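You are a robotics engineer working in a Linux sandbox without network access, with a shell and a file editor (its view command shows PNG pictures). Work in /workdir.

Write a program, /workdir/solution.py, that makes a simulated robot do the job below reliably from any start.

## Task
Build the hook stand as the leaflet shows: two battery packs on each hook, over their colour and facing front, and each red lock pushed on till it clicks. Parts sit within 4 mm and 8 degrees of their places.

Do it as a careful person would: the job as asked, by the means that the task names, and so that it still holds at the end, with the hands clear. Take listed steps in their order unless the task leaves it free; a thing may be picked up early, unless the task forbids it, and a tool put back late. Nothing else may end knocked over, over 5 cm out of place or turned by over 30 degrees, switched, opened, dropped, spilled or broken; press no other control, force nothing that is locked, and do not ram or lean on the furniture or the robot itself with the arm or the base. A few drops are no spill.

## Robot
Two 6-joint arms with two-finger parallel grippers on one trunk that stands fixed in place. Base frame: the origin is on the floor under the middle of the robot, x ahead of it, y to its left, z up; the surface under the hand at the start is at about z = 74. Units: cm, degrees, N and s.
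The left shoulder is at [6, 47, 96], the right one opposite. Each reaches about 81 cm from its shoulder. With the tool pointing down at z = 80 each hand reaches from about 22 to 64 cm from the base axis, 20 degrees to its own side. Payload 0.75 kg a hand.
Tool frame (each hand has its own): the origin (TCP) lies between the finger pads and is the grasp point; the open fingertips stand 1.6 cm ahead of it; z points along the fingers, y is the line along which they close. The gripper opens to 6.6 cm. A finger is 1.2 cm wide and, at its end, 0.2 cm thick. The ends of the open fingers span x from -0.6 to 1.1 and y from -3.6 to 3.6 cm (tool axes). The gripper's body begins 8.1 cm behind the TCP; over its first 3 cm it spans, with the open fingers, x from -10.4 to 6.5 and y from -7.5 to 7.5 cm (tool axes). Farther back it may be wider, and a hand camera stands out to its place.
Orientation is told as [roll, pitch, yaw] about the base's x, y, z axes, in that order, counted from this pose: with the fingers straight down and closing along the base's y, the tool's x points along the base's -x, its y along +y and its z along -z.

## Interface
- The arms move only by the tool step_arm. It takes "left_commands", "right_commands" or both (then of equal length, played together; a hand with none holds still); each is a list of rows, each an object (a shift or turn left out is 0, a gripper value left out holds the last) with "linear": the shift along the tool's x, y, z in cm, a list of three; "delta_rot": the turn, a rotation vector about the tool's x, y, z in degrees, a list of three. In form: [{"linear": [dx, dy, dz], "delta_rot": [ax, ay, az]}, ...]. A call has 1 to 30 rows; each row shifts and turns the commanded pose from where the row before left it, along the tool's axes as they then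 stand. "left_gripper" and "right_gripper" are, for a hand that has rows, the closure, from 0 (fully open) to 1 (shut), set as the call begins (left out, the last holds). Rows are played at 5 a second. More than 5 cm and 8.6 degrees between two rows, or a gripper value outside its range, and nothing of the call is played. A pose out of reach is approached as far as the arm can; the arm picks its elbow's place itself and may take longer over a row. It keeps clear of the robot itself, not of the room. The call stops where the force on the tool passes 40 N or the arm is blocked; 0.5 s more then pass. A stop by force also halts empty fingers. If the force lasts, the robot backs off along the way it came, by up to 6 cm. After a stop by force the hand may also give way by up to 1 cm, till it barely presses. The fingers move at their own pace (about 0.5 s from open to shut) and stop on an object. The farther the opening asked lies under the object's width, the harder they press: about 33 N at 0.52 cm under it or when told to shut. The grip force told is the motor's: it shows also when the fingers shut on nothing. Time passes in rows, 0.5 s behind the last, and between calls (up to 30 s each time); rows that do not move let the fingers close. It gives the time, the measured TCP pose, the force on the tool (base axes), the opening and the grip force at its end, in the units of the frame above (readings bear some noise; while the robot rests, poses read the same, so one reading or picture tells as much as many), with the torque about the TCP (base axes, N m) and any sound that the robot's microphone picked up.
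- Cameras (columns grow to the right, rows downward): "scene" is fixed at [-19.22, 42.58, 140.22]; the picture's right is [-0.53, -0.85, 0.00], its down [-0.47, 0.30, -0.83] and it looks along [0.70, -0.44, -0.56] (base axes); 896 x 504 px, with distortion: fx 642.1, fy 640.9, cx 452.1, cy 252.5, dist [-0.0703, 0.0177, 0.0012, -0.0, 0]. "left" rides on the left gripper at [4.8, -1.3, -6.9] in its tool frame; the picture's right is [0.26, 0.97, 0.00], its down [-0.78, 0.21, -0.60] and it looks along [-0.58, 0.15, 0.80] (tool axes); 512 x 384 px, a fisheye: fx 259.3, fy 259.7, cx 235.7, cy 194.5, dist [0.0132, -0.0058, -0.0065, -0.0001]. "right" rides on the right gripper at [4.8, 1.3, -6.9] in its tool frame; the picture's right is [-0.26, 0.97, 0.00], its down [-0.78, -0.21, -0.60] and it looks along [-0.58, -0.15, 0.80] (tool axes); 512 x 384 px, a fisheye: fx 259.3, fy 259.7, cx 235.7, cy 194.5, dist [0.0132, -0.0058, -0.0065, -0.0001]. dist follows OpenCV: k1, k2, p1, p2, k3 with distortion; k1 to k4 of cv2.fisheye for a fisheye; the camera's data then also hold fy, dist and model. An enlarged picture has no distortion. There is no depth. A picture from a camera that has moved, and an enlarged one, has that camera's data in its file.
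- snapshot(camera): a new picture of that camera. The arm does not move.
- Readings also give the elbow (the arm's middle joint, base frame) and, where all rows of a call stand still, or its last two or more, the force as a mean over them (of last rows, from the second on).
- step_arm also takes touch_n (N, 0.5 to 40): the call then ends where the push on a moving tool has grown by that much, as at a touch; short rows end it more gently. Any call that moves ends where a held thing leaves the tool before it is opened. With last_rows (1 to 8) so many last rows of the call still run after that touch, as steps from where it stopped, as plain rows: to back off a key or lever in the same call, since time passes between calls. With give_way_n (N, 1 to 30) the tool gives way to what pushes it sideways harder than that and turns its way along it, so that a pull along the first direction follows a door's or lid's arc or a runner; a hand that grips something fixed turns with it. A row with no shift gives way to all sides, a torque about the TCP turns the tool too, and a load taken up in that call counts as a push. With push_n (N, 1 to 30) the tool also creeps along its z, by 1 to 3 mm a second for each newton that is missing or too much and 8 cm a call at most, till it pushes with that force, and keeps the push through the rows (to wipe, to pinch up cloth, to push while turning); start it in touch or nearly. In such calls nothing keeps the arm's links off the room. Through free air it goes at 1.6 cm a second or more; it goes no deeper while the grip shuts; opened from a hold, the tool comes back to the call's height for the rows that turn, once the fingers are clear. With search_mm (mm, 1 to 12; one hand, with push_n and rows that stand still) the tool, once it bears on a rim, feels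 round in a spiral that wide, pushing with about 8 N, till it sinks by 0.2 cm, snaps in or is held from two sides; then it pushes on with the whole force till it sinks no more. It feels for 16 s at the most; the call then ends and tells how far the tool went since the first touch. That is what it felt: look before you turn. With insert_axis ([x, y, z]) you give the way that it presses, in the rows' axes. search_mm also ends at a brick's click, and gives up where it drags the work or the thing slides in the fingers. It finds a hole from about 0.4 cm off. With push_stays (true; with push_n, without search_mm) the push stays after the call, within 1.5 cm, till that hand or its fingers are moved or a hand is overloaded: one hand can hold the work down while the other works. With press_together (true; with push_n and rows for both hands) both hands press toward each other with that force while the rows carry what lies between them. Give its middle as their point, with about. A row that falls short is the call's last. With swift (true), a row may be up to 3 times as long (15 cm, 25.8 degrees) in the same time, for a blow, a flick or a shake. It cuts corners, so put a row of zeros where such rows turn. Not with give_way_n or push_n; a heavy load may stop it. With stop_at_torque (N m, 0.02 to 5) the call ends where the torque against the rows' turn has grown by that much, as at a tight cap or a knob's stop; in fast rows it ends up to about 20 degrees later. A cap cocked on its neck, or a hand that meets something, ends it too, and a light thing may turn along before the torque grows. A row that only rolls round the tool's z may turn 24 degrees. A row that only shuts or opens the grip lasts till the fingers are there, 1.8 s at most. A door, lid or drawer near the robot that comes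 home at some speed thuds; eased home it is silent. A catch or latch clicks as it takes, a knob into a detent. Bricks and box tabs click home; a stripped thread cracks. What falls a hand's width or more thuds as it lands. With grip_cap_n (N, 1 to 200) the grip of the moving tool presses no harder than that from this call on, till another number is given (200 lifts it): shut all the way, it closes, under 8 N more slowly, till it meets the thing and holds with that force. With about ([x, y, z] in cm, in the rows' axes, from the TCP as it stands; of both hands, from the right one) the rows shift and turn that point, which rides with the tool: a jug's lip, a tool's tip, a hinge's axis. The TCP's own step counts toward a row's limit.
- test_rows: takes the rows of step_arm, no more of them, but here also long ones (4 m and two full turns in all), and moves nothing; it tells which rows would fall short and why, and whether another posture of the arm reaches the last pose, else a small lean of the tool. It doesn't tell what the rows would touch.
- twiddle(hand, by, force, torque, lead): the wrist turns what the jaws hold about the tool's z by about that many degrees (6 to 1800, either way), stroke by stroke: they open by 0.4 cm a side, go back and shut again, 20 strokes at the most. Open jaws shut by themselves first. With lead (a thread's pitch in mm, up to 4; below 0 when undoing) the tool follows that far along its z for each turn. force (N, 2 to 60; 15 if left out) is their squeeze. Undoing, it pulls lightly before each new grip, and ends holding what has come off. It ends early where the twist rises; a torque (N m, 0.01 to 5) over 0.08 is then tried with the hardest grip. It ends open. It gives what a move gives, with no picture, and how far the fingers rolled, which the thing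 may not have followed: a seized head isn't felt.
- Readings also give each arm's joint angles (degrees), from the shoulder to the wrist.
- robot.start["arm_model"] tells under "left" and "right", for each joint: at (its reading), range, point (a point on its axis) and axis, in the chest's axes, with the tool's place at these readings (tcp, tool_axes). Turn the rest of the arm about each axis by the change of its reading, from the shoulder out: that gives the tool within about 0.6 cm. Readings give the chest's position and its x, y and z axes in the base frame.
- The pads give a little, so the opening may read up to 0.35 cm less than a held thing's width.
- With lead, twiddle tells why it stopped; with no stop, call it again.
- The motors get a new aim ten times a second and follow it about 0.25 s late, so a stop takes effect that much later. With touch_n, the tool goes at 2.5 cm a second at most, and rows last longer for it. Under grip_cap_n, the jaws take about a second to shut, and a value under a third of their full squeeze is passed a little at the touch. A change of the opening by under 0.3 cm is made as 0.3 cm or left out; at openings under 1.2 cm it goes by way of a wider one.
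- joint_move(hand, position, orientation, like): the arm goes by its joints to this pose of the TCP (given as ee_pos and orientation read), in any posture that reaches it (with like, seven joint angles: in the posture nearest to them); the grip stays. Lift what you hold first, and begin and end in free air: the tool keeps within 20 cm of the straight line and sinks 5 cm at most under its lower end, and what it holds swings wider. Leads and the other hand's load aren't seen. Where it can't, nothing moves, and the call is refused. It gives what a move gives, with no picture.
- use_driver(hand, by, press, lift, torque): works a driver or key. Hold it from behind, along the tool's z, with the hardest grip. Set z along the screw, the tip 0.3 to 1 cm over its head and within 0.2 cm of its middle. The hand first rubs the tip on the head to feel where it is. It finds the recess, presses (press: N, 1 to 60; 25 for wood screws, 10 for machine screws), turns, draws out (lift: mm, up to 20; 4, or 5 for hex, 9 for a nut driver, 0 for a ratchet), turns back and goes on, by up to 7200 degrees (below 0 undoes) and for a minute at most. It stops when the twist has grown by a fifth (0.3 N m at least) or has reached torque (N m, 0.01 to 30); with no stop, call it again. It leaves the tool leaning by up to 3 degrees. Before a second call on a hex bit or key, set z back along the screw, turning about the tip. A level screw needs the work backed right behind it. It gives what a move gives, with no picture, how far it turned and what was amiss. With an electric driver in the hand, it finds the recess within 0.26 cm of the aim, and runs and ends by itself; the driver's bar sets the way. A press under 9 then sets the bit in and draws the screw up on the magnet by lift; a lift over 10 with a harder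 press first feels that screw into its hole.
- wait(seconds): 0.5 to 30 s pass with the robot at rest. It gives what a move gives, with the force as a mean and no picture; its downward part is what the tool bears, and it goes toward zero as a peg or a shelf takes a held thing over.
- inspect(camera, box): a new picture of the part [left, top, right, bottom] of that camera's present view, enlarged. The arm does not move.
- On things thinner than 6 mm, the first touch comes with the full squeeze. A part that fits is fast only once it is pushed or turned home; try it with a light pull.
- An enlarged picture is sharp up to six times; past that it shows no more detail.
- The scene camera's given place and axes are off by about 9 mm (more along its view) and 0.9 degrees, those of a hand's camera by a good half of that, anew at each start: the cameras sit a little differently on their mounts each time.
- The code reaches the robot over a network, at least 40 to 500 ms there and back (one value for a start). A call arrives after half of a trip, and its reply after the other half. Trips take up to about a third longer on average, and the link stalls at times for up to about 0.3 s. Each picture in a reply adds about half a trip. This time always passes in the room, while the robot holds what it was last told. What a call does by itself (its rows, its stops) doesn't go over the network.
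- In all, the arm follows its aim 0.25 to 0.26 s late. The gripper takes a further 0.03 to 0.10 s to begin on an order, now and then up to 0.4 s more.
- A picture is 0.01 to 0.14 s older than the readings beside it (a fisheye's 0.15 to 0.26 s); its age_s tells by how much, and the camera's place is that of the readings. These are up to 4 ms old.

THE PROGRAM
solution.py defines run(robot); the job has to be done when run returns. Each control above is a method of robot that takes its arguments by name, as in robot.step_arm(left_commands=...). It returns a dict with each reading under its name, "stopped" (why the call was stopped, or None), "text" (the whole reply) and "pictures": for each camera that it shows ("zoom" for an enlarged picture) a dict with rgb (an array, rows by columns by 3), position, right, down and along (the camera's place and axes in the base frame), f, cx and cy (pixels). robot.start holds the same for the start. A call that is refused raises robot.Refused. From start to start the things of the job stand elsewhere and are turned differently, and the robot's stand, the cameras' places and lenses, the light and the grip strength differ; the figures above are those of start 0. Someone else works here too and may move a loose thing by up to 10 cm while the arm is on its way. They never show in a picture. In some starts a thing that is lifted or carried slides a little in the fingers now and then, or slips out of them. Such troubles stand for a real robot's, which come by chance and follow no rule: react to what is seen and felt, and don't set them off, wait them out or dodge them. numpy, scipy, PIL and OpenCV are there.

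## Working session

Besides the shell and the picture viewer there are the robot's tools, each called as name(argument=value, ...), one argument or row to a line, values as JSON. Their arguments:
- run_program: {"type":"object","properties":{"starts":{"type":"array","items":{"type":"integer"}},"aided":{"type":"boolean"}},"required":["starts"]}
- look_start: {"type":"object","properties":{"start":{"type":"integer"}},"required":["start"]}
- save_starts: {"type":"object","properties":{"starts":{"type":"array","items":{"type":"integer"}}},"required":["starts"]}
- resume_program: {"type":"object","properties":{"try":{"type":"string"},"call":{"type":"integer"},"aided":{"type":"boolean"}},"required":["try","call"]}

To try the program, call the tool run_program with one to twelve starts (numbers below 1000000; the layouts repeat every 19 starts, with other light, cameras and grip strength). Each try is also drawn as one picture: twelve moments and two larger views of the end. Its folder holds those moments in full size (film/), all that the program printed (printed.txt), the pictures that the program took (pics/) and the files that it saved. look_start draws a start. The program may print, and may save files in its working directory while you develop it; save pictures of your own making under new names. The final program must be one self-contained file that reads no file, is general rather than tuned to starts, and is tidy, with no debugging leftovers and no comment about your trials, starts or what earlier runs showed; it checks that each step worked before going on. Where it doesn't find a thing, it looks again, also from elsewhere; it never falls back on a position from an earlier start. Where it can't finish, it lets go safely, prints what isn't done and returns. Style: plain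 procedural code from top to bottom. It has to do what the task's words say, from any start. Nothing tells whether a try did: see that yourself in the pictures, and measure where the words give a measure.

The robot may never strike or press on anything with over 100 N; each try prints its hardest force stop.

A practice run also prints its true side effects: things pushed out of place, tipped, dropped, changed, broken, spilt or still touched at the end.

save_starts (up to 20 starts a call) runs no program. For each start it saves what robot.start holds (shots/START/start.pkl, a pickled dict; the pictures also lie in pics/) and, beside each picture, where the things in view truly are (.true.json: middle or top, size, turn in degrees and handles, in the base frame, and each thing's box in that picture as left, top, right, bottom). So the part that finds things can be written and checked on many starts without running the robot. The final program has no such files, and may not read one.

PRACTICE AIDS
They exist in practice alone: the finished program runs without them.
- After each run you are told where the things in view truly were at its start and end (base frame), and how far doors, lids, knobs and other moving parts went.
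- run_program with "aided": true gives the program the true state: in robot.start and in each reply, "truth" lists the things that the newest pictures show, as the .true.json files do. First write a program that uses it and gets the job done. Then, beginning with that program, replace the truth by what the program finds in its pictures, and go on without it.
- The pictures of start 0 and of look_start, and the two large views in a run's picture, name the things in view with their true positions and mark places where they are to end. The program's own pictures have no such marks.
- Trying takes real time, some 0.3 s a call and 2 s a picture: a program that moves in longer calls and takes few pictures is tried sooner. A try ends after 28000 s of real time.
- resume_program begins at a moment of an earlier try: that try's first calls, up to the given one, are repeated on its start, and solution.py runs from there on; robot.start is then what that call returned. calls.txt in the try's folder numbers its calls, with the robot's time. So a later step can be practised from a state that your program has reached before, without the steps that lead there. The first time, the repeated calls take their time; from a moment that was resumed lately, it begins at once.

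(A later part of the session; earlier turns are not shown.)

View /tmp/a.png

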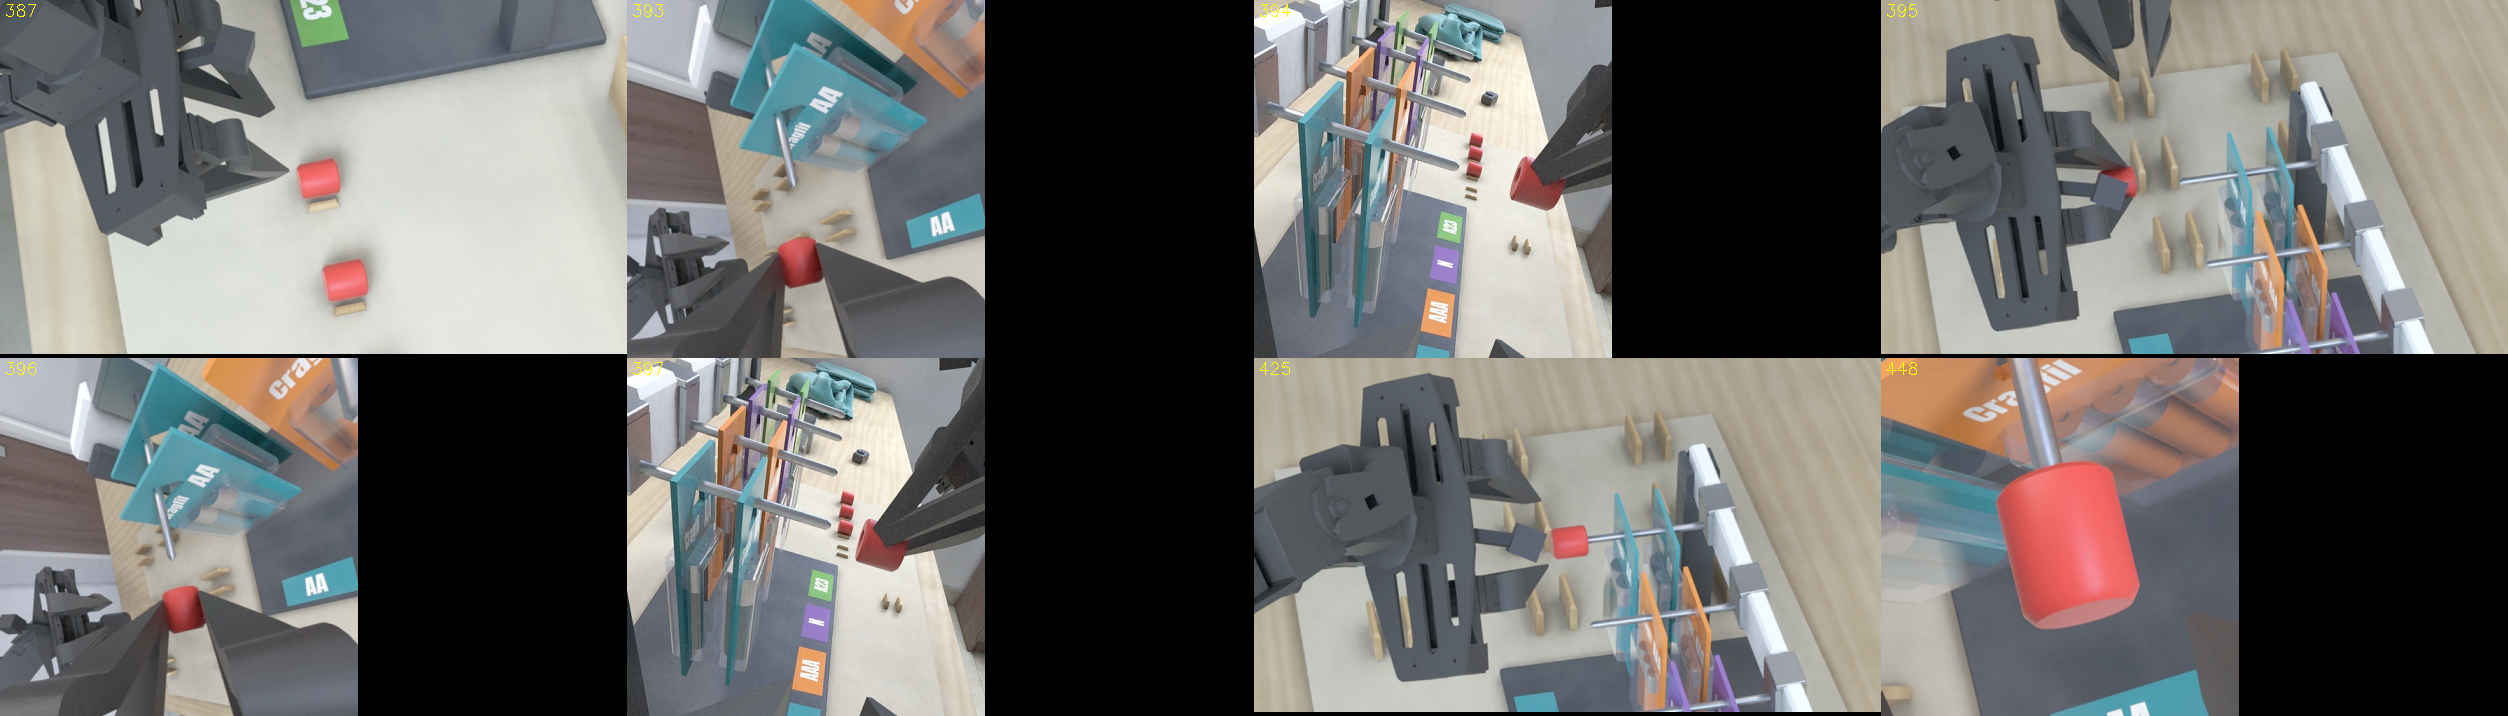

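```bash
cd /workdir; ls; wc -l src/*.py
```

```text
__pycache__
dev
mont.py
pics
runs
shots
solution.py
src
start0
  304 src/a_base.py
  363 src/b_vision.py
  379 src/c_motion.py
    6 src/crop.py
   80 src/d_job.py
  144 src/dbg.py
  182 src/e_steps.py
   28 src/errs.py
  192 src/f_fit.py
   49 src/refine.py
   21 src/slides.py
   36 src/view.py
    9 src/x_a.py
   27 src/x_b.py
   23 src/x_c.py
   14 src/x_d.py
   49 src/x_e.py
 1906 total
```

```bash
cd /workdir/src; cat a_base.py
```

```text
"""Builds the hook stand: crossbar, four hooks, two rounds of packs, four locks.

The program keeps one estimate (a Kalman filter) of the arms' joint errors, the cameras' mounts and
the poses of all parts, and corrects it by fitting the parts' outlines to enlarged pictures.  Each
part is looked at, picked, passed to the other hand if need be, measured in the fingers, fitted and
checked.  Units are cm and degrees; poses are 4 x 4 matrices; a twist is a turn followed by a shift.
"""
import itertools

import cv2
import numpy as np
from numpy.linalg import inv, norm, solve
from scipy.spatial import ConvexHull
from scipy.spatial.transform import Rotation


# ---------------------------------------------------------------- poses

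def pose(at=(0, 0, 0), turn=(0, 0, 0)):
    """The pose (or array of poses) with this origin and this rotation vector."""
    at, turn = np.broadcast_arrays(np.asarray(at, float), np.asarray(turn, float))
    T = np.tile(np.eye(4), at.shape[:-1] + (1, 1))
    if turn.any():
        R = Rotation.from_rotvec(np.radians(turn).reshape(-1, 3)).as_matrix()
        T[..., :3, :3] = R.reshape(at.shape[:-1] + (3, 3))
    T[..., :3, 3] = at
    return T


def spin(axis, angle):
    """A turn (or array of turns) about the axis 'x', 'y' or 'z'."""
    i, j = {'x': (1, 2), 'y': (2, 0), 'z': (0, 1)}[axis]
    angle = np.radians(angle)
    T = np.tile(np.eye(4), np.shape(angle) + (1, 1))
    T[..., i, i] = T[..., j, j] = np.cos(angle)
    T[..., j, i] = np.sin(angle)
    T[..., i, j] = -np.sin(angle)
    return T


def twist(T):
    turn = Rotation.from_matrix(T[..., :3, :3]).as_rotvec(degrees=True)
    return np.concatenate([turn, T[..., :3, 3]], axis=-1)


def untwist(d):
    return pose(d[..., 3:], d[..., :3])


def adjoint(T):
    """Takes a small twist in the frame T into the frame that T is given in."""
    A = np.kron(np.eye(2), T[:3, :3])
    A[3:, :3] = np.radians(np.cross(T[:3, 3], T[:3, :3].T).T)
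    return A


def carry(T, points):
    return points @ np.swapaxes(T[..., :3, :3], -1, -2) + T[..., None, :3, 3]


def unit(v):
    return v / (norm(v, axis=-1, keepdims=True) + 1e-12)


def blend(A, B, step=2.5, angle=5.0):
    """Poses on the straight way from A (left out) to B."""
    d = twist(inv(A) @ B)
    n = int(max(norm(d[3:]) / step, norm(d[:3]) / angle)) + 1
    return A @ untwist(np.outer(np.arange(1, n + 1) / n, d))


# ---------------------------------------------------------------- the arms

SIDE = {'left': 1, 'right': -1}
OTHER = {'left': 'right', 'right': 'left'}
SHOULDER = np.array([6.0, 47.0, 96.0])
UPPER_ARM, FOREARM, HAND, ELBOW_BEND = 30.58, 30.0, 19.98, 11.25
LOWEST = np.array([-60, -70, 23, -172, 10, -172])
HIGHEST = np.array([100, 68, 160, 172, 112, 172])
REST = np.array([5.0, -25, 120, 0, 70, 0])
TOOL_DOWN = np.diag([-1.0, 1, -1])
FULL_OPENING = 6.6


def arm_frames(hand, q):
    """Shoulder, elbow and tool poses for the six joint angles q (or an array of them)."""
    s = SIDE[hand]
    shoulder = pose(SHOULDER * [1, s, 1]) @ spin('z', -s * q[..., 0]) @ spin('y', q[..., 1] + ELBOW_BEND)
    elbow = shoulder @ pose((0, 0, UPPER_ARM)) @ spin('y', q[..., 2] - ELBOW_BEND)
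    wrist = spin('z', -s * q[..., 3]) @ spin('y', q[..., 4]) @ spin('z', -s * q[..., 5])
    return shoulder, elbow, elbow @ pose((0, 0, FOREARM)) @ wrist @ pose((0, 0, HAND))


def forward(hand, q):
    return arm_frames(hand, q)[2]


def inverse(hand, T):
    """Joint angles for the tool pose T; out of reach, the elbow comes out straight."""
    s = SIDE[hand]
    x, y, z = np.moveaxis(T[..., :3, 3] - HAND * T[..., :3, 2] - SHOULDER * [1, s, 1], -1, 0)
    cosine = (x * x + y * y + z * z - UPPER_ARM ** 2 - FOREARM ** 2) / (2 * UPPER_ARM * FOREARM)
    bend = np.arccos(np.clip(cosine, -1, 1))
    lean = np.arctan2(np.hypot(x, y), z) - np.arctan2(FOREARM * np.sin(bend), UPPER_ARM + FOREARM * np.cos(bend))
    waist = np.arctan2(y, x)
    M = spin('y', -np.degrees(lean + bend)) @ spin('z', -np.degrees(waist)) @ T
    q = [-s * waist, lean, bend, -s * np.arctan2(M[..., 1, 2], M[..., 0, 2]),
         np.arccos(np.clip(M[..., 2, 2], -1, 1)), -s * np.arctan2(M[..., 2, 1], -M[..., 2, 0])]
    return np.degrees(np.stack(q, -1)) + [0, -ELBOW_BEND, ELBOW_BEND, 0, 0, 0]


def screws(hand, q):
    """The tool's twist, in its own frame, for one degree of each joint (a column each)."""
    return twist(inv(forward(hand, q)) @ forward(hand, q + np.eye(6) * 0.01)).T / 0.01


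def gravity_torque(hand, q):
    """The arm's own weight on each joint, in N m."""
    _, elbow, tool = arm_frames(hand, q + np.vstack([np.zeros(6), np.eye(6) * 0.01]))
    energy = 0.0981 * (0.75 * elbow[:, 2, 3] + (0.35 * tool @ [0, 0, -HAND, 1] + 0.9 * tool @ [-1.5, 0, -11.5, 1])[:, 2])
    return (energy[0] - energy[1:]) / np.radians(0.01)


# ---------------------------------------------------------------- shapes, made of convex solids

COLOURS = {
    'vague': (0.4, 0.4, 0.4), 'table': (0.62, 0.50, 0.33), 'board': (0.62, 0.60, 0.52), 'wood': (0.55, 0.40, 0.22),
    'dark': (0.20, 0.21, 0.23), 'black': (0.10, 0.10, 0.10), 'white': (0.72, 0.74, 0.75), 'steel': (0.45, 0.47, 0.52),
    'wire': (0.45, 0.47, 0.52), 'red': (0.65, 0.12, 0.12), 'teal': (0.15, 0.42, 0.47), 'orange': (0.75, 0.35, 0.12),
    'purple': (0.35, 0.18, 0.52), 'green': (0.28, 0.52, 0.16)}
MATERIALS = list(COLOURS)
VAGUE, TABLE = 0, 1     # these two hide and obstruct, but their edges are not used
EDGE_ERROR = np.array([{'wire': 0.06, 'steel': 0.03}.get(material, 0.02) for material in MATERIALS])
MOST_PLANES = 14


def span(half, middle=0.0):
    return middle - half, middle + half


def box(*axes):
    """All combinations of the values given for each axis: from three spans, the corners of a box."""
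    return np.array(list(itertools.product(*map(np.atleast_1d, axes))), float)


def capped(x, y, z, cx, cy, cz):
    """A box with its top edges chamfered."""
    return np.vstack([box(x, y, (z[0], z[1] - cz)), box((x[0] + cx, x[1] - cx), (y[0] + cy, y[1] - cy), z[1])])


def lathe(rings, sides):
    """A round solid along x, from (x, radius) pairs."""
    a = np.arange(sides) * 2 * np.pi / sides
    return np.vstack([np.c_[np.full(sides, x), r * np.cos(a), r * np.sin(a)] for x, r in rings])


def make_shape(solids, spacing=0.5):
    """Edges (for outlines), planes (for rays and clearances) and sample points of (material, corners) solids."""
    edges, planes, points = [], [], []
    for k, (_, corners) in enumerate(solids):
        hull = ConvexHull(corners)
        faces, face_of = np.unique(hull.equations.round(6), axis=0, return_inverse=True)
        face_of = face_of.ravel()
        for t, triangle in enumerate(hull.simplices):
            for c, neighbour in enumerate(hull.neighbors[t]):
                n1, n2 = faces[face_of[t], :3], faces[face_of[neighbour], :3]
                if face_of[t] < face_of[neighbour] and n1 @ n2 < 0.99999:
                    a, b = corners[np.delete(triangle, c)]
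                    edges.append(np.r_[a, b, n1, n2, k])
                    points.append(np.linspace(a, b, int(norm(b - a) / spacing) + 2))
        if len(faces) > MOST_PLANES:
            normals = np.vstack([lathe([(0, 1)], MOST_PLANES - 2), (1, 0, 0), (-1, 0, 0)])
            faces = np.c_[normals, -(corners @ normals.T).max(0)]
        planes.append(np.resize(faces, (MOST_PLANES, 4)))
        grid = box(*[np.linspace(lo, hi, int((hi - lo) / (2 * spacing)) + 2) for lo, hi in zip(corners.min(0), corners.max(0))])
        points.append(grid[(grid @ faces[:, :3].T + faces[:, 3]).max(1) < 1e-4])
    edges, points, planes = np.array(edges), np.vstack(points), np.array(planes)
    a, b, n1, n2, solid = *np.split(edges[:, :12], 4, axis=1), edges[:, 12].astype(int)
    crease = np.array([solids[k][0] == 'steel' for k in solid])
    for beside in (0.08 * n1 - 0.04 * n2, 0.08 * n2 - 0.04 * n1):
        crease &= ((planes[..., :3] @ ((a + b) / 2 + beside).T + planes[..., 3:]).max(1) > 0).all(0)
    return {'a': a, 'b': b, 'n1': n1, 'n2': n2, 'solid': solid, 'crease': crease, 'planes': planes,
            'corners': np.array([box(*zip(c.min(0), c.max(0))) for _, c in solids]),
            'material': np.array([MATERIALS.index(m) for m, _ in solids]),
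            'points': points[np.unique(np.round(points / (0.6 * spacing)), axis=0, return_index=True)[1]]}


# The gripper, in the tool's frame; a finger's y counts from its pad.
FINGER_SECTIONS = [box((-0.15, 0.86), (0, 0.13), 1.6), box((-1.9, 1.81), (0.49, 2.28), -3.2),
                   box((-2.8, 2.95), (0.55, 2.85), -4.6), box((-3.1, 2.95), (0.6, 2.9), -7.7)]
FINGER_SOLIDS = [(m, np.vstack(FINGER_SECTIONS[k:k + 2])) for k, m in enumerate(('black', 'vague', 'vague'))]
FINGER = {s: make_shape([(m, corners * [1, s, 1]) for m, corners in FINGER_SOLIDS], 0.6) for s in (1, -1)}
PALM = {hand: make_shape([('vague', box((-2.6, 2.2), span(7.6), (-10.8, -7.7))),
                          ('vague', box((2.2, 6.7), span(1.1, -1.5 * s), (-9.9, -7.6))),
                          ('vague', box((-11.2, -2.6), span(2.7), (-14.6, -9.6))),
                          ('vague', box(span(3.0), span(3.0), (-23, -10.8)))], 0.9) for hand, s in SIDE.items()}
LINK = make_shape([('vague', box(span(3.0), span(3.0), (-2, 29)))], 2.0)
TRUNK = make_shape([('vague', box((-15, 17.5), span(65), (75, 83.5)))]
                   + [('vague', box(span(8, 6), span(8, 47 * s), (83, 99))) for s in (1, -1)], 20)

# The kit.  Its frame lies on the board, x away from the robot; the leaflet gives the order of the colours.
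LABELS = {'teal': 11.1, 'orange': 3.7, 'purple': -3.7, 'green': -11.1}
PACK_SLOTS = [(-18.5, 22.3, 'purple'), (-18.5, 39.5, 'orange'), (-7.5, 22.3, 'teal'), (-7.5, 39.5, 'green'),
              (-7.5, 30.9, 'purple'), (3.5, 22.3, 'green'), (3.5, 30.9, 'orange'), (3.5, 39.5, 'teal')]
RACK_PLACES = [-22.2 - 5.8 * k for k in range(4)]
BOARD_TOP = 74.8
BAR_SEAT, NOTCH_FLOOR, PEG_TIP = 14.55, 2.52, -9.0
PEG = pose((0, 0, -1.595), (0, 1.15, 0))      # a hook's peg runs along the -x of this frame
HOLE_MIDDLE, HANG_POINT = 3.38, 3.83


def finger_pair(width):
    return make_shape([(m, (corners + [0, width / 2, 0]) * [1, s, 1]) for s in (1, -1) for m, corners in FINGER_SOLIDS], 5)


def kit_solids():
    solids = [('table', box((-29.3, 50), (-100, 60), (-4, -0.8))),
              ('board', box((-24.4, 9.45), span(42.95), (-0.8, 0))),
              ('wood', box(span(0.48, 3.5), (-42, -20), (0, 5.45))),
              ('vague', np.vstack([box((12, 25), span(45), -0.8), box((21, 25), span(45), 30)]))]
    for s in (1, -1):
        solids += [('vague', box(span(0.3, x + s * 1.2), span(1.9, y), (0, 2))) for x, y, _ in PACK_SLOTS]
        solids += [('vague', box(span(0.8, -13.5), span(0.2, y + s * 1.15), (0, 0.3))) for y in RACK_PLACES]
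        solids += [('vague', box(span(0.25, -20 + s * 0.85), span(1, y), (0, 1))) for y in (12, -12)]
    return solids


def stand_solids():
    solids = [('dark', box((-12.43, 4.5), span(16.98), (0, 0.6)))]
    solids += [(colour, box(span(1.38, -10.67), span(2.98, y), (0.3, 0.61))) for colour, y in LABELS.items()]
    for s in (1, -1):
        post = [box(span(1), (14.6, 16.8), (0.3, BAR_SEAT)), capped(span(0.65), (16.2, 16.8), (12, 16.68), 0, 0.15, 0.22)]
        post += [capped((0.55, 1), (14.6, 16.8), (12, 16.68), 0.15, 0.15, 0.22) * [t, 1, 1] for t in (1, -1)]
        solids += [('dark', corners * [1, s, 1]) for corners in post]
    return solids


def bar_solids():
    ends = np.r_[-16.1, np.ravel([span(1.32, y) for y in sorted(LABELS.values())]), 16.1].reshape(-1, 2)
    teeth = [('white', capped(span(0.5), y, (2.2, 3.1), 0.18, 0.18, 0.35)) for y in ends]
    return [('white', box(span(0.5), span(16.1), (0, NOTCH_FLOOR)))] + teeth


def hook_solids():
    y = span(1.2)
    peg = carry(PEG, lathe([(PEG_TIP, 0.11), (PEG_TIP + 0.25, 0.203), (-0.7, 0.203)], 12))
    clip = box((-0.88, -0.55), y, (-2.29, 0.1)), box((0.53, 0.81), y, (-1.9, 0.1)), box((-0.88, 0.81), y, (0, 0.28))
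    return [('steel', corners) for corners in clip] + [('wire', peg)]


def pack_solids(colour):
    x = span(0.125)
    card = [box(x, span(2.8), (-4.75, 2.88)), box(x, span(2.8), (4.11, 4.75))]
    card += [np.vstack([box(x, (1.32, 2.8), 2.88), box(x, (0, 2.8), 4.11)]) * [1, s, 1] for s in (1, -1)]
    return [(colour, corners) for corners in card] + [('vague', box(span(0.85), span(2.25), (-4.3, 1.3)))]


def lock_solids():
    return [('red', lathe([(-1, 0.72), (-0.82, 0.9), (0.9, 0.9), (1, 0.8)], 20))]


def scenery(bodies):
    """The solids of (name, shape, pose) bodies as one table."""
    corners = np.vstack([carry(T, shape['corners']) for _, shape, T in bodies])
    return {'planes': np.vstack([shape['planes'] @ inv(T) for _, shape, T in bodies]),
            'low': corners.min(1), 'high': corners.max(1),
            'material': np.concatenate([shape['material'] for _, shape, _ in bodies]),
            'owner': np.concatenate([[name] * len(shape['planes']) for name, shape, _ in bodies])}


def cast(scene, eye, rays, skip=None):
    """For the rays eye + t * ray: t at the first hit and the solid hit (-1: none); skip is a solid for each ray."""
    rays = np.where(np.abs(rays) < 1e-9, 1e-9, rays)
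    t0, t1 = (scene['low'] - eye) / rays[:, None], (scene['high'] - eye) / rays[:, None]
    near = np.maximum(np.minimum(t0, t1).max(2), 0) < np.maximum(t0, t1).min(2)
    if skip is not None:
        near[np.arange(len(rays)), skip] = False
    r, s = np.nonzero(near)
    slope = np.einsum('npk,nk->np', scene['planes'][s, :, :3], rays[r])
    t = -(scene['planes'] @ np.r_[eye, 1])[s] / np.where(slope == 0, 1e-12, slope)
    enter, leave = np.where(slope < 0, t, -np.inf).max(1), np.where(slope < 0, np.inf, t).min(1)
    hits = np.full(near.shape, np.inf)
    hits[r, s] = np.where((enter > 0) & (enter < leave), enter, np.inf)
    first = hits.min(1)
    return first, np.where(np.isfinite(first), hits.argmin(1), -1)


def clearance(scene, points, margin=0.0, most=2.0):
    """For each set of points (sets x points x 3), its least distance from the scenery, less the points' margins."""
    least = np.full(len(points), most)
    margin = np.broadcast_to(margin, points.shape[1])
    far = most + margin.max()
    low, high = points.min(1)[:, None] - far, points.max(1)[:, None] + far
    near = ((low < scene['high']) & (high > scene['low'])).all(2)
    for s in np.nonzero(near.any(0))[0]:
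        sets = np.nonzero(near[:, s])[0]
        inside = True
        for k in range(3):
            inside = inside & (np.abs(points[sets, :, k] - (scene['low'][s, k] + scene['high'][s, k]) / 2)
                               < far + (scene['high'][s, k] - scene['low'][s, k]) / 2)
        i, j = np.nonzero(inside)
        gaps = (scene['planes'][s, :, :3] @ points[sets[i], j].T + scene['planes'][s, :, 3:]).max(0)
        np.minimum.at(least, sets[i], gaps - margin[j])
    return least
```

```bash
cd /workdir/src; cat b_vision.py
```

```text
# ---------------------------------------------------------------- the estimate
#
# w['nodes'] is a tree of frames.  Each node has six errors in the filter, whose covariance is w['P']:
# for an arm its joints' zero errors, for a camera or a thing a twist in its own frame.

def tool_reading(reply, hand):
    T = pose(reply[hand + '_ee_pos'])
    T[:3, :3] = Rotation.from_euler('xyz', reply[hand + '_orientation'], degrees=True).as_matrix() @ TOOL_DOWN
    return T


def camera_reading(picture):
    T = pose(picture['position'])
    T[:3, :3] = Rotation.from_matrix(np.c_[picture['right'], picture['down'], picture['along']]).as_matrix()
    return T


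def take_readings(w, reply):
    w['heard'] += str(reply.get('heard', ''))
    for hand in SIDE:
        arm = w['nodes'][hand]
        arm['tool'] = tool_reading(reply, hand)
        arm['width'] = reply[hand + '_gripper_width']
        before = arm.get('q')
        arm['q'] = np.delete(reply[hand + '_joint angles'], 2)
        if before is not None:
            travel = np.minimum(np.abs(arm['q'] - before).sum() / 60, 1)
            w['P'][arm['slot'], arm['slot']] += travel * np.diag([0.04, 0.04, 0.04, 0.08, 0.08, 0.08]) ** 2
        exact = inverse(hand, arm['tool'])
        if np.abs(exact - arm['q']).max() < 0.4:
            arm['q'] = exact


def add_node(w, name, spread, **fields):
    n = len(w['P'])
    w['P'] = np.pad(w['P'], (0, 6))
    w['P'][n:, n:] = np.diag(np.square(spread))
    w['nodes'][name] = dict(fields, slot=slice(n, n + 6))


def frame(w, name):
    """A node's pose in the base frame, and how that pose's twist (in base axes) follows from the filter's errors."""
    if name is None:
        return np.eye(4), np.zeros((6, len(w['P'])))
    node = w['nodes'][name]
    T, J = frame(w, node['parent'])
    if name in SIDE:
        T = forward(name, node['q'] + node['zero']) @ inv(forward(name, node['q'])) @ node['tool']
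        J[:, node['slot']] = adjoint(T) @ screws(name, node['q'] + node['zero'])
    else:
        T = T @ node['T']
        J[:, node['slot']] = adjoint(T)
    return T, J


def where(w, name, seen_from=None):
    return inv(frame(w, seen_from)[0]) @ frame(w, name)[0]


def relative(w, name, seen_from):
    """The pose of a node in another's frame, and how its twist (in its own axes) follows from the filter's errors."""
    (A, JA), (B, JB) = frame(w, seen_from), frame(w, name)
    return inv(A) @ B, adjoint(inv(B)) @ (JB - JA)


def correct(w, H, information, pull):
    """Kalman update by a measurement of H @ errors, given as its information matrix and vector."""
    gain = w['P'] @ H.T @ inv(np.eye(len(H)) + information @ H @ w['P'] @ H.T)
    errors = gain @ pull
    w['P'] -= gain @ information @ H @ w['P']
    w['P'] = (w['P'] + w['P'].T) / 2
    for name, node in w['nodes'].items():
        if name in SIDE:
            node['zero'] = node['zero'] + errors[node['slot']]
        else:
            node['T'] = node['T'] @ untwist(errors[node['slot']])


def covariance(node, spread, about):
    """Of a thing that moves by this spread in its parent's axes, turning about a point of its own."""
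    A = adjoint(pose(about) @ inv(pose(-node['T'][:3, 3]) @ node['T']))
    return A @ np.diag(np.square(spread)) @ A.T


def loosen(w, name, spread, about=(0, 0, 0)):
    node = w['nodes'][name]
    w['P'][node['slot'], node['slot']] += covariance(node, spread, about)


def mishap(w, name):
    """The covariance of a thing's pose after a slide in the fingers or a nudge."""
    node = w['nodes'][name]
    if node['parent'] in SIDE:
        return covariance(node, (3, 9, 3, 0.5, 0.05, 0.5), w['nodes'][node['parent']]['grasp']['point'])
    if name == 'stand':
        return covariance(node, (0.05, 0.05, 3, 0.6, 0.6, 0.01), (0, 0, 0))
    spread = {'kit': (1, 1, 5, 0.6, 0.6, 0.05), 'stand': (1, 1, 0.3, 0.05, 0.2, 0.6), 'crossbar': (3, 3, 3, 0.1, 0.4, 0.4)}
    return covariance(node, spread.get(node['parent'], (3, 3, 5, 0.5, 0.1, 0.1)), (0, 0, 0))


def attach(w, name, parent):
    """From now on the thing moves with another parent."""
    node = w['nodes'][name]
    T, H = relative(w, name, parent)
    F = np.eye(len(w['P']))
    F[node['slot']] = H
    w['P'] = F @ w['P'] @ F.T
    node.update(parent=parent, T=T)


def put(w, name, parent, T, spread):
    """Forgets what was known of a thing's pose and sets it anew."""
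    node = w['nodes'][name]
    w['P'][node['slot']] = 0
    w['P'][:, node['slot']] = 0
    node.update(parent=parent, T=T)
    loosen(w, name, spread)


def gripper_bodies(hand, T, width):
    return [(hand, FINGER[s], T @ pose((0, s * width / 2, 0))) for s in (1, -1)] + [(hand, PALM[hand], T)]


def arm_bodies(w, hand):
    arm = w['nodes'][hand]
    shoulder, elbow, _ = arm_frames(hand, arm['q'] + arm['zero'])
    return gripper_bodies(hand, where(w, hand), arm['width']) + [(hand, LINK, shoulder), (hand, LINK, elbow)]


def thing_bodies(w, leave_out=()):
    return [(name, node['shape'], where(w, name)) for name, node in w['nodes'].items()
            if 'shape' in node and not node.get('lost') and name not in leave_out]


# ---------------------------------------------------------------- fitting outlines to pictures

def tint(rgb):
    """Two colour ratios and the (played down) brightness, all as logarithms."""
    log = np.log(rgb + np.float32(0.04))
    return np.stack([log[..., 0] - log[..., 1], log[..., 2] - log[..., 1], 0.35 * log.mean(-1)], -1)


TINTS = tint(np.array(list(COLOURS.values())))


def project(picture, points):
    return points[..., :2] / np.maximum(points[..., 2:], 1e-3) * picture['f'] + picture['centre']


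def pixels(image, at):
    at = at.astype(np.float32)
    return cv2.remap(image, at[..., 0], at[..., 1], cv2.INTER_LINEAR, borderMode=cv2.BORDER_REPLICATE)


def outline(picture, camera, scene, body, spacing):
    """Points on a body's visible outline, with outward normals (camera frame), expected contrast and likely error."""
    name, shape, T = body
    M = inv(camera) @ T
    a, b = carry(M, shape['a']), carry(M, shape['b'])
    n1, n2 = shape['n1'] @ M[:3, :3].T, shape['n2'] @ M[:3, :3].T
    facing1, facing2 = (n1 * unit(a)).sum(1), (n2 * unit(a)).sum(1)
    crease = shape['crease'] & (np.maximum(facing1, facing2) < -0.15)
    good = ((facing1 * facing2 < 0) | crease) & (shape['material'][shape['solid']] > TABLE)
    (height, width), f, (cx, cy) = picture['image'].shape[:2], picture['f'], picture['centre']
    start, end = np.zeros(len(a)), np.ones(len(a))
    for border in ((f, 0, cx - 4), (-f, 0, width - 5 - cx), (0, f, cy - 4), (0, -f, height - 5 - cy)):
        da, db = a @ border, b @ border
        crossing = da / np.where(da == db, 1e-9, da - db)
        good &= (da > 0) | (db > 0)
        start = np.where(da < 0, np.maximum(start, crossing), start)
        end = np.where(db < 0, np.minimum(end, crossing), end)
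    edge = np.nonzero(good & (end > start))[0]
    a, b = (a + start[:, None] * (b - a))[edge], (a + end[:, None] * (b - a))[edge]
    lengths = norm(project(picture, a) - project(picture, b), axis=1)
    total = np.floor(np.cumsum(lengths) / np.clip(lengths.sum() / 45, 5, spacing) + 0.5).astype(int)
    count = np.diff(total, prepend=0)
    k = np.repeat(np.arange(len(edge)), count)
    if not len(k):
        return None
    a, b, edge = a[k], b[k], edge[k]
    u = (np.arange(len(k)) - (total - count)[k] + 0.5) / count[k]
    X = a + (u * a[:, 2] / (u * a[:, 2] + (1 - u) * b[:, 2]))[:, None] * (b - a)
    N = unit(np.cross(a, b))
    N *= np.sign((N * (n1 + n2)[edge]).sum(1))[:, None]
    beside = X + np.maximum(1.5 * X[:, 2:] / f, 0.04) * N
    own = (scene['owner'] == name).argmax() + shape['solid'][edge]
    t, hit = cast(scene, camera[:3, 3], np.vstack([X, beside]) @ camera[:3, :3].T, np.r_[own, own])
    gap = (t.reshape(2, -1) - 1) * norm(X, axis=1)
    material, behind = scene['material'][own], np.where(hit < 0, VAGUE, scene['material'][hit])[len(X):]
    keep = (gap[0] > -0.03) & (gap[1] > -0.3) & ((behind != material) | crease[edge])
    if not keep.any():
        return None
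    contrast = unit(TINTS[material] - TINTS[behind]) * ((behind != VAGUE) & ~crease[edge])[:, None]
    return X[keep], N[keep], contrast[keep], EDGE_ERROR[material[keep], None]


def edges_near(picture, X, N, contrast, reach):
    """Along each outline point's normal: the distances (pixels) and merits of the five best edges within reach."""
    stride = 1 + reach // 45
    image = picture['image'] if stride == 1 else cv2.GaussianBlur(picture['image'], (0, 0), 0.7 * stride)
    at, normal = project(picture, X), unit(N[:, :2]) * stride
    d = np.arange(-(reach // stride) - 3, reach // stride + 4)
    line = at[:, None] + d[:, None] * normal[:, None]
    profile = np.mean([pixels(image, line + s * (normal[:, None, ::-1] * [1, -1])) for s in (-3, -1, 1, 3)], 0)
    inside, outside = (profile[:, :-4] + profile[:, 1:-3]) / 2, (profile[:, 3:-1] + profile[:, 4:]) / 2
    step = norm((inside - outside) @ np.float32([[1, 0, 0.2], [-1, -1, 0.2], [0, 1, 0.2]]), axis=2)
    before, here, after = step[:, :-2], step[:, 1:-1], step[:, 2:]
    peak = (here > before) & (here >= after)
    distance = d[3:-3] + peak * 0.5 * (before - after) / np.minimum(before + after - 2 * here, -1e-9)
    change = (tint(inside) - tint(outside))[:, 1:-1]
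    strength = (change ** 2).sum(2)
    agreement = np.where(contrast.any(1)[:, None], (unit(change) * contrast[:, None]).sum(2), 0.5)
    merit = peak * strength / (strength + 0.05 ** 2) * np.clip(0.4 + 0.8 * agreement, 0.1, 1)
    best = np.argsort(-merit, 1)[:, :5]
    return stride * np.take_along_axis(distance, best, 1), np.take_along_axis(merit, best, 1)


def edge_matches(view, move, root, search, reach):
    """For a view of a group that is moved by so much: its outline points' rows of the fit, or None if it is hidden."""
    picture, camera, group, others = view
    T = group[0][2]
    bodies = [(name, shape, T @ move @ inv(T) @ B) for name, shape, B in group]
    scene = scenery(bodies + others)
    found = [o for o in (outline(picture, camera, scene, body, picture['spacing']) for body in bodies) if o]
    if sum(len(o[0]) for o in found) < 8:
        return None
    X, N, contrast, error = map(np.vstack, zip(*found))
    M, scale = inv(T @ move) @ camera, picture['f'] / X[:, 2] / norm(N[:, :2], axis=1)
    gradient = (N * scale[:, None]) @ M[:3, :3].T
    J = np.c_[np.radians(np.cross(carry(M, X), gradient)), gradient]
    reach = int(np.clip(reach or search * np.percentile(norm(J @ root, axis=1), 80) + 4, 5, 160))
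    distance, merit = edges_near(picture, X, N, contrast, reach + int(2 * np.max(error[:, 0] * scale)))
    alike = ((N @ N.T > 0.9) & (norm(X[:, None] - X, axis=2) < 4)).sum(1)
    return {'J': J, 'distance': distance, 'merit': merit, 'error': error[:, 0] * scale, 'alike': alike,
            'reach': np.full(len(X), reach)}


def fit(views, prior, start=np.zeros(6), search=3.0):
    """Moves a rigid group of bodies onto the edges in some pictures.

    A view is (picture, camera's pose, the group, other bodies); the prior is the covariance of the group's twists
    against each view's camera.  Returns those twists, the information that the edges give on them, the number of
    outline points and the share of them that lie on an edge; or None if too little of the group is in view.
    """
    moves, root = untwist(np.tile(start, (len(views), 1))), np.linalg.cholesky(prior)
    blocks, unity = np.split(np.eye(len(prior)), len(views)), np.eye(len(prior))
    random = np.random.default_rng(0)
    reaches = [None] * len(views)
    for attempt in range(6):
        rows = [edge_matches(view, move, block @ root, search, reach) for view, move, block, reach in zip(views, moves, blocks, reaches)]
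        if not any(rows):
            return None
        J = np.vstack([row['J'] @ block for row, block in zip(rows, blocks) if row])
        distance, merit, error, alike, reach = (np.concatenate([row[key] for row in rows if row])
                                                for key in ('distance', 'merit', 'error', 'alike', 'reach'))
        W, share, sharp = J @ root, np.minimum((3 / alike) ** 0.5, 1), np.maximum(0.8 * error, 1.2)
        so_far = solve(root, twist(moves).ravel())
        x = random.normal(size=(min(reach.max() ** 2 // 4, 300), len(prior)))
        x *= min(np.median(reach / norm(W, axis=1)) / 4, 1) if attempt else search / 3
        x[0] = 0
        for blur in np.geomspace(np.maximum(reach / 5, 1.25 * sharp), sharp, 4 if reach.max() < 8 else 12):
            miss = distance - (x @ W.T)[..., None]
            match = merit * np.exp(-0.5 * (miss / blur[:, None]) ** 2)
            total = match.sum(2) + 0.15
            best = np.argsort(((x + so_far) ** 2).sum(1) - np.log(total) @ share)[:max(len(x) // 2, 3)]
            x, miss, match, total = x[best], miss[best], match[best], total[best]
            inlier, off = match.sum(2) / total, (match * miss).sum(2) / total
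            weight, pull = inlier * share / (2 * blur ** 2), off * share / (2 * blur ** 2)
            step = solve((W.T * weight[:, None]) @ W + unity, (pull @ W - x - so_far)[..., None])[..., 0]
            x = x + step
        moves = moves @ untwist((root @ x[0]).reshape(-1, 6))
        if reach.max() == 5 and np.abs(W @ x[0]).max() < 2.5:
            break
        reaches = [row and row['reach'][0] / 2.5 or 5 for row in rows]
    found, trust = twist(moves).ravel(), 1 / (3 + alike * error ** 2)
    information = (J.T * inlier[0] * trust) @ J
    pull = information @ (found - root @ step[0]) + (off[0] * trust) @ J
    likely = solve(root, solve(information + inv(prior), pull))
    return {'twist': found.reshape(-1, 6), 'information': information, 'pull': pull, 'surprise': likely @ likely,
            'points': len(J), 'support': inlier[0] @ share / share.sum() / 0.87}


def measure(w, pictures, names, least_support=0.55, suspect=False):
    """Fits the named things, as one rigid group, to the pictures, and corrects the estimate if they are there.

    A suspect thing that fits badly is also tried as if it had slid or been nudged.
    """
    bodies = thing_bodies(w) + arm_bodies(w, 'left') + arm_bodies(w, 'right')
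    if names[0] in SIDE:
        group = [(names[0], finger_pair(w['nodes'][names[0]]['width']), where(w, names[0]))]
    else:
        group = [body for name in names for body in bodies if body[0] == name]
    others = [body for body in bodies if body[0] not in names]
    views = [(picture, where(w, picture['camera']), group, others) for picture in pictures]
    H = np.vstack([relative(w, names[0], picture['camera'])[1] for picture in pictures])
    radius = np.clip(np.ptp(group[0][1]['points'], axis=0).max() / 2, 1, 25)
    floor = np.diag(np.tile(np.repeat([np.degrees(0.03 / radius), 0.03], 3), len(views)) ** 2) * len(names) ** 0.5
    prior = H @ w['P'] @ H.T + floor
    result = fit(views, prior)
    if suspect and result and result['points'] > 12 and (result['support'] < 0.85 or result['surprise'] > 14):
        slack, slot = mishap(w, names[0]), w['nodes'][names[0]]['slot']
        wide = prior + np.kron(np.ones((len(views), len(views))), slack)
        best, needed = None, max(result['support'] + (0.08 if result['surprise'] < 14 else 0), 0.72)
        starts = np.random.default_rng(0).multivariate_normal(np.zeros(6), slack, 12 if needed < 0.86 else 0)
        for start in [result['twist'][0], *starts]:
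            moved = fit(views, wide, start, 1.5)
            if moved and moved['support'] > needed and moved['points'] > 0.7 * result['points']:
                best, needed = moved, moved['support'] + 0.02
                if needed > 0.9:
                    break
        if best:
            w['P'][slot, slot] += slack
            result = dict(best, jumped=True)
    if result and result['support'] >= least_support:
        floor = floor + np.diag(np.repeat(0.06 * norm(result['twist'].reshape(-1, 3), axis=1), 3) ** 2)
        soften = inv(np.eye(len(H)) + result['information'] @ floor)
        correct(w, H, soften @ result['information'], soften @ result['pull'])
    return result


def lens_pixels(lens, points):
    """Where points (camera frame) lie in a camera's plain picture."""
    off_axis = norm(points[:, :2], axis=1, keepdims=True)
    angle = np.arctan2(off_axis, points[:, 2:])
    if lens['model'] != 'fisheye':
        angle = np.tan(np.minimum(angle, 1.0))
    return unit(points[:, :2]) * angle * (1 + lens['dist'][0] * angle ** 2) * lens['f'] + [lens['cx'], lens['cy']]


def take_picture(w, eye, points=None):
    """An enlarged picture of these points (base frame), or of all that the camera sees."""
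    camera = eye + ' camera'
    lens = w['nodes'][camera]['lens']
    size = np.array(lens['rgb'].shape[1::-1])
    low, high = (np.zeros(2), size) if eye == 'scene' else (np.array([40, 0]), np.array([430, 330]))
    if points is not None:
        points = carry(inv(where(w, camera)), points)
        at = np.clip(lens_pixels(lens, points), low, high)
        margin = 6 + lens['f'] / norm(points, axis=1).mean()
        middle, half = (at.min(0) + at.max(0)) / 2, max(np.ptp(at, axis=0).max() / 2 + margin, 45)
        low, high = np.maximum(middle - half, low), np.minimum(middle + half, high)
    zoom = w['robot'].inspect(camera=eye, box=[int(v) for v in (*low, *high)])['pictures']['zoom']
    return {'camera': camera, 'f': zoom['f'], 'centre': np.array([zoom['cx'], zoom['cy']]) - 0.25,
            'image': cv2.GaussianBlur(zoom['rgb'].astype(np.float32) / 255, (0, 0), 0.8),
            'spacing': 7 if points is None else 10}


def observe(w, pictures, suspects=()):
    """Corrects the estimate by all things in pictures that were taken together; returns each one's support."""
    things = [body[0] for body in thing_bodies(w)]
    for picture in pictures:
        T, H = relative(w, 'stand', picture['camera'])
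        if np.sqrt(np.trace((H @ w['P'] @ H.T)[3:, 3:])) / norm(T[:3, 3]) * picture['f'] > 6:
            resting = [name for name in things if w['nodes'][name]['parent'] not in SIDE and name != 'stand']
            measure(w, [picture], ['stand'] + resting, 0.45)
    support = {}
    for name in sorted(things, key=lambda n: (n not in ('stand', 'kit'), n in suspects)):
        result = measure(w, pictures, [name], suspect=name in suspects or name == 'stand')
        if result:
            support[name] = result['support']
    return support
```

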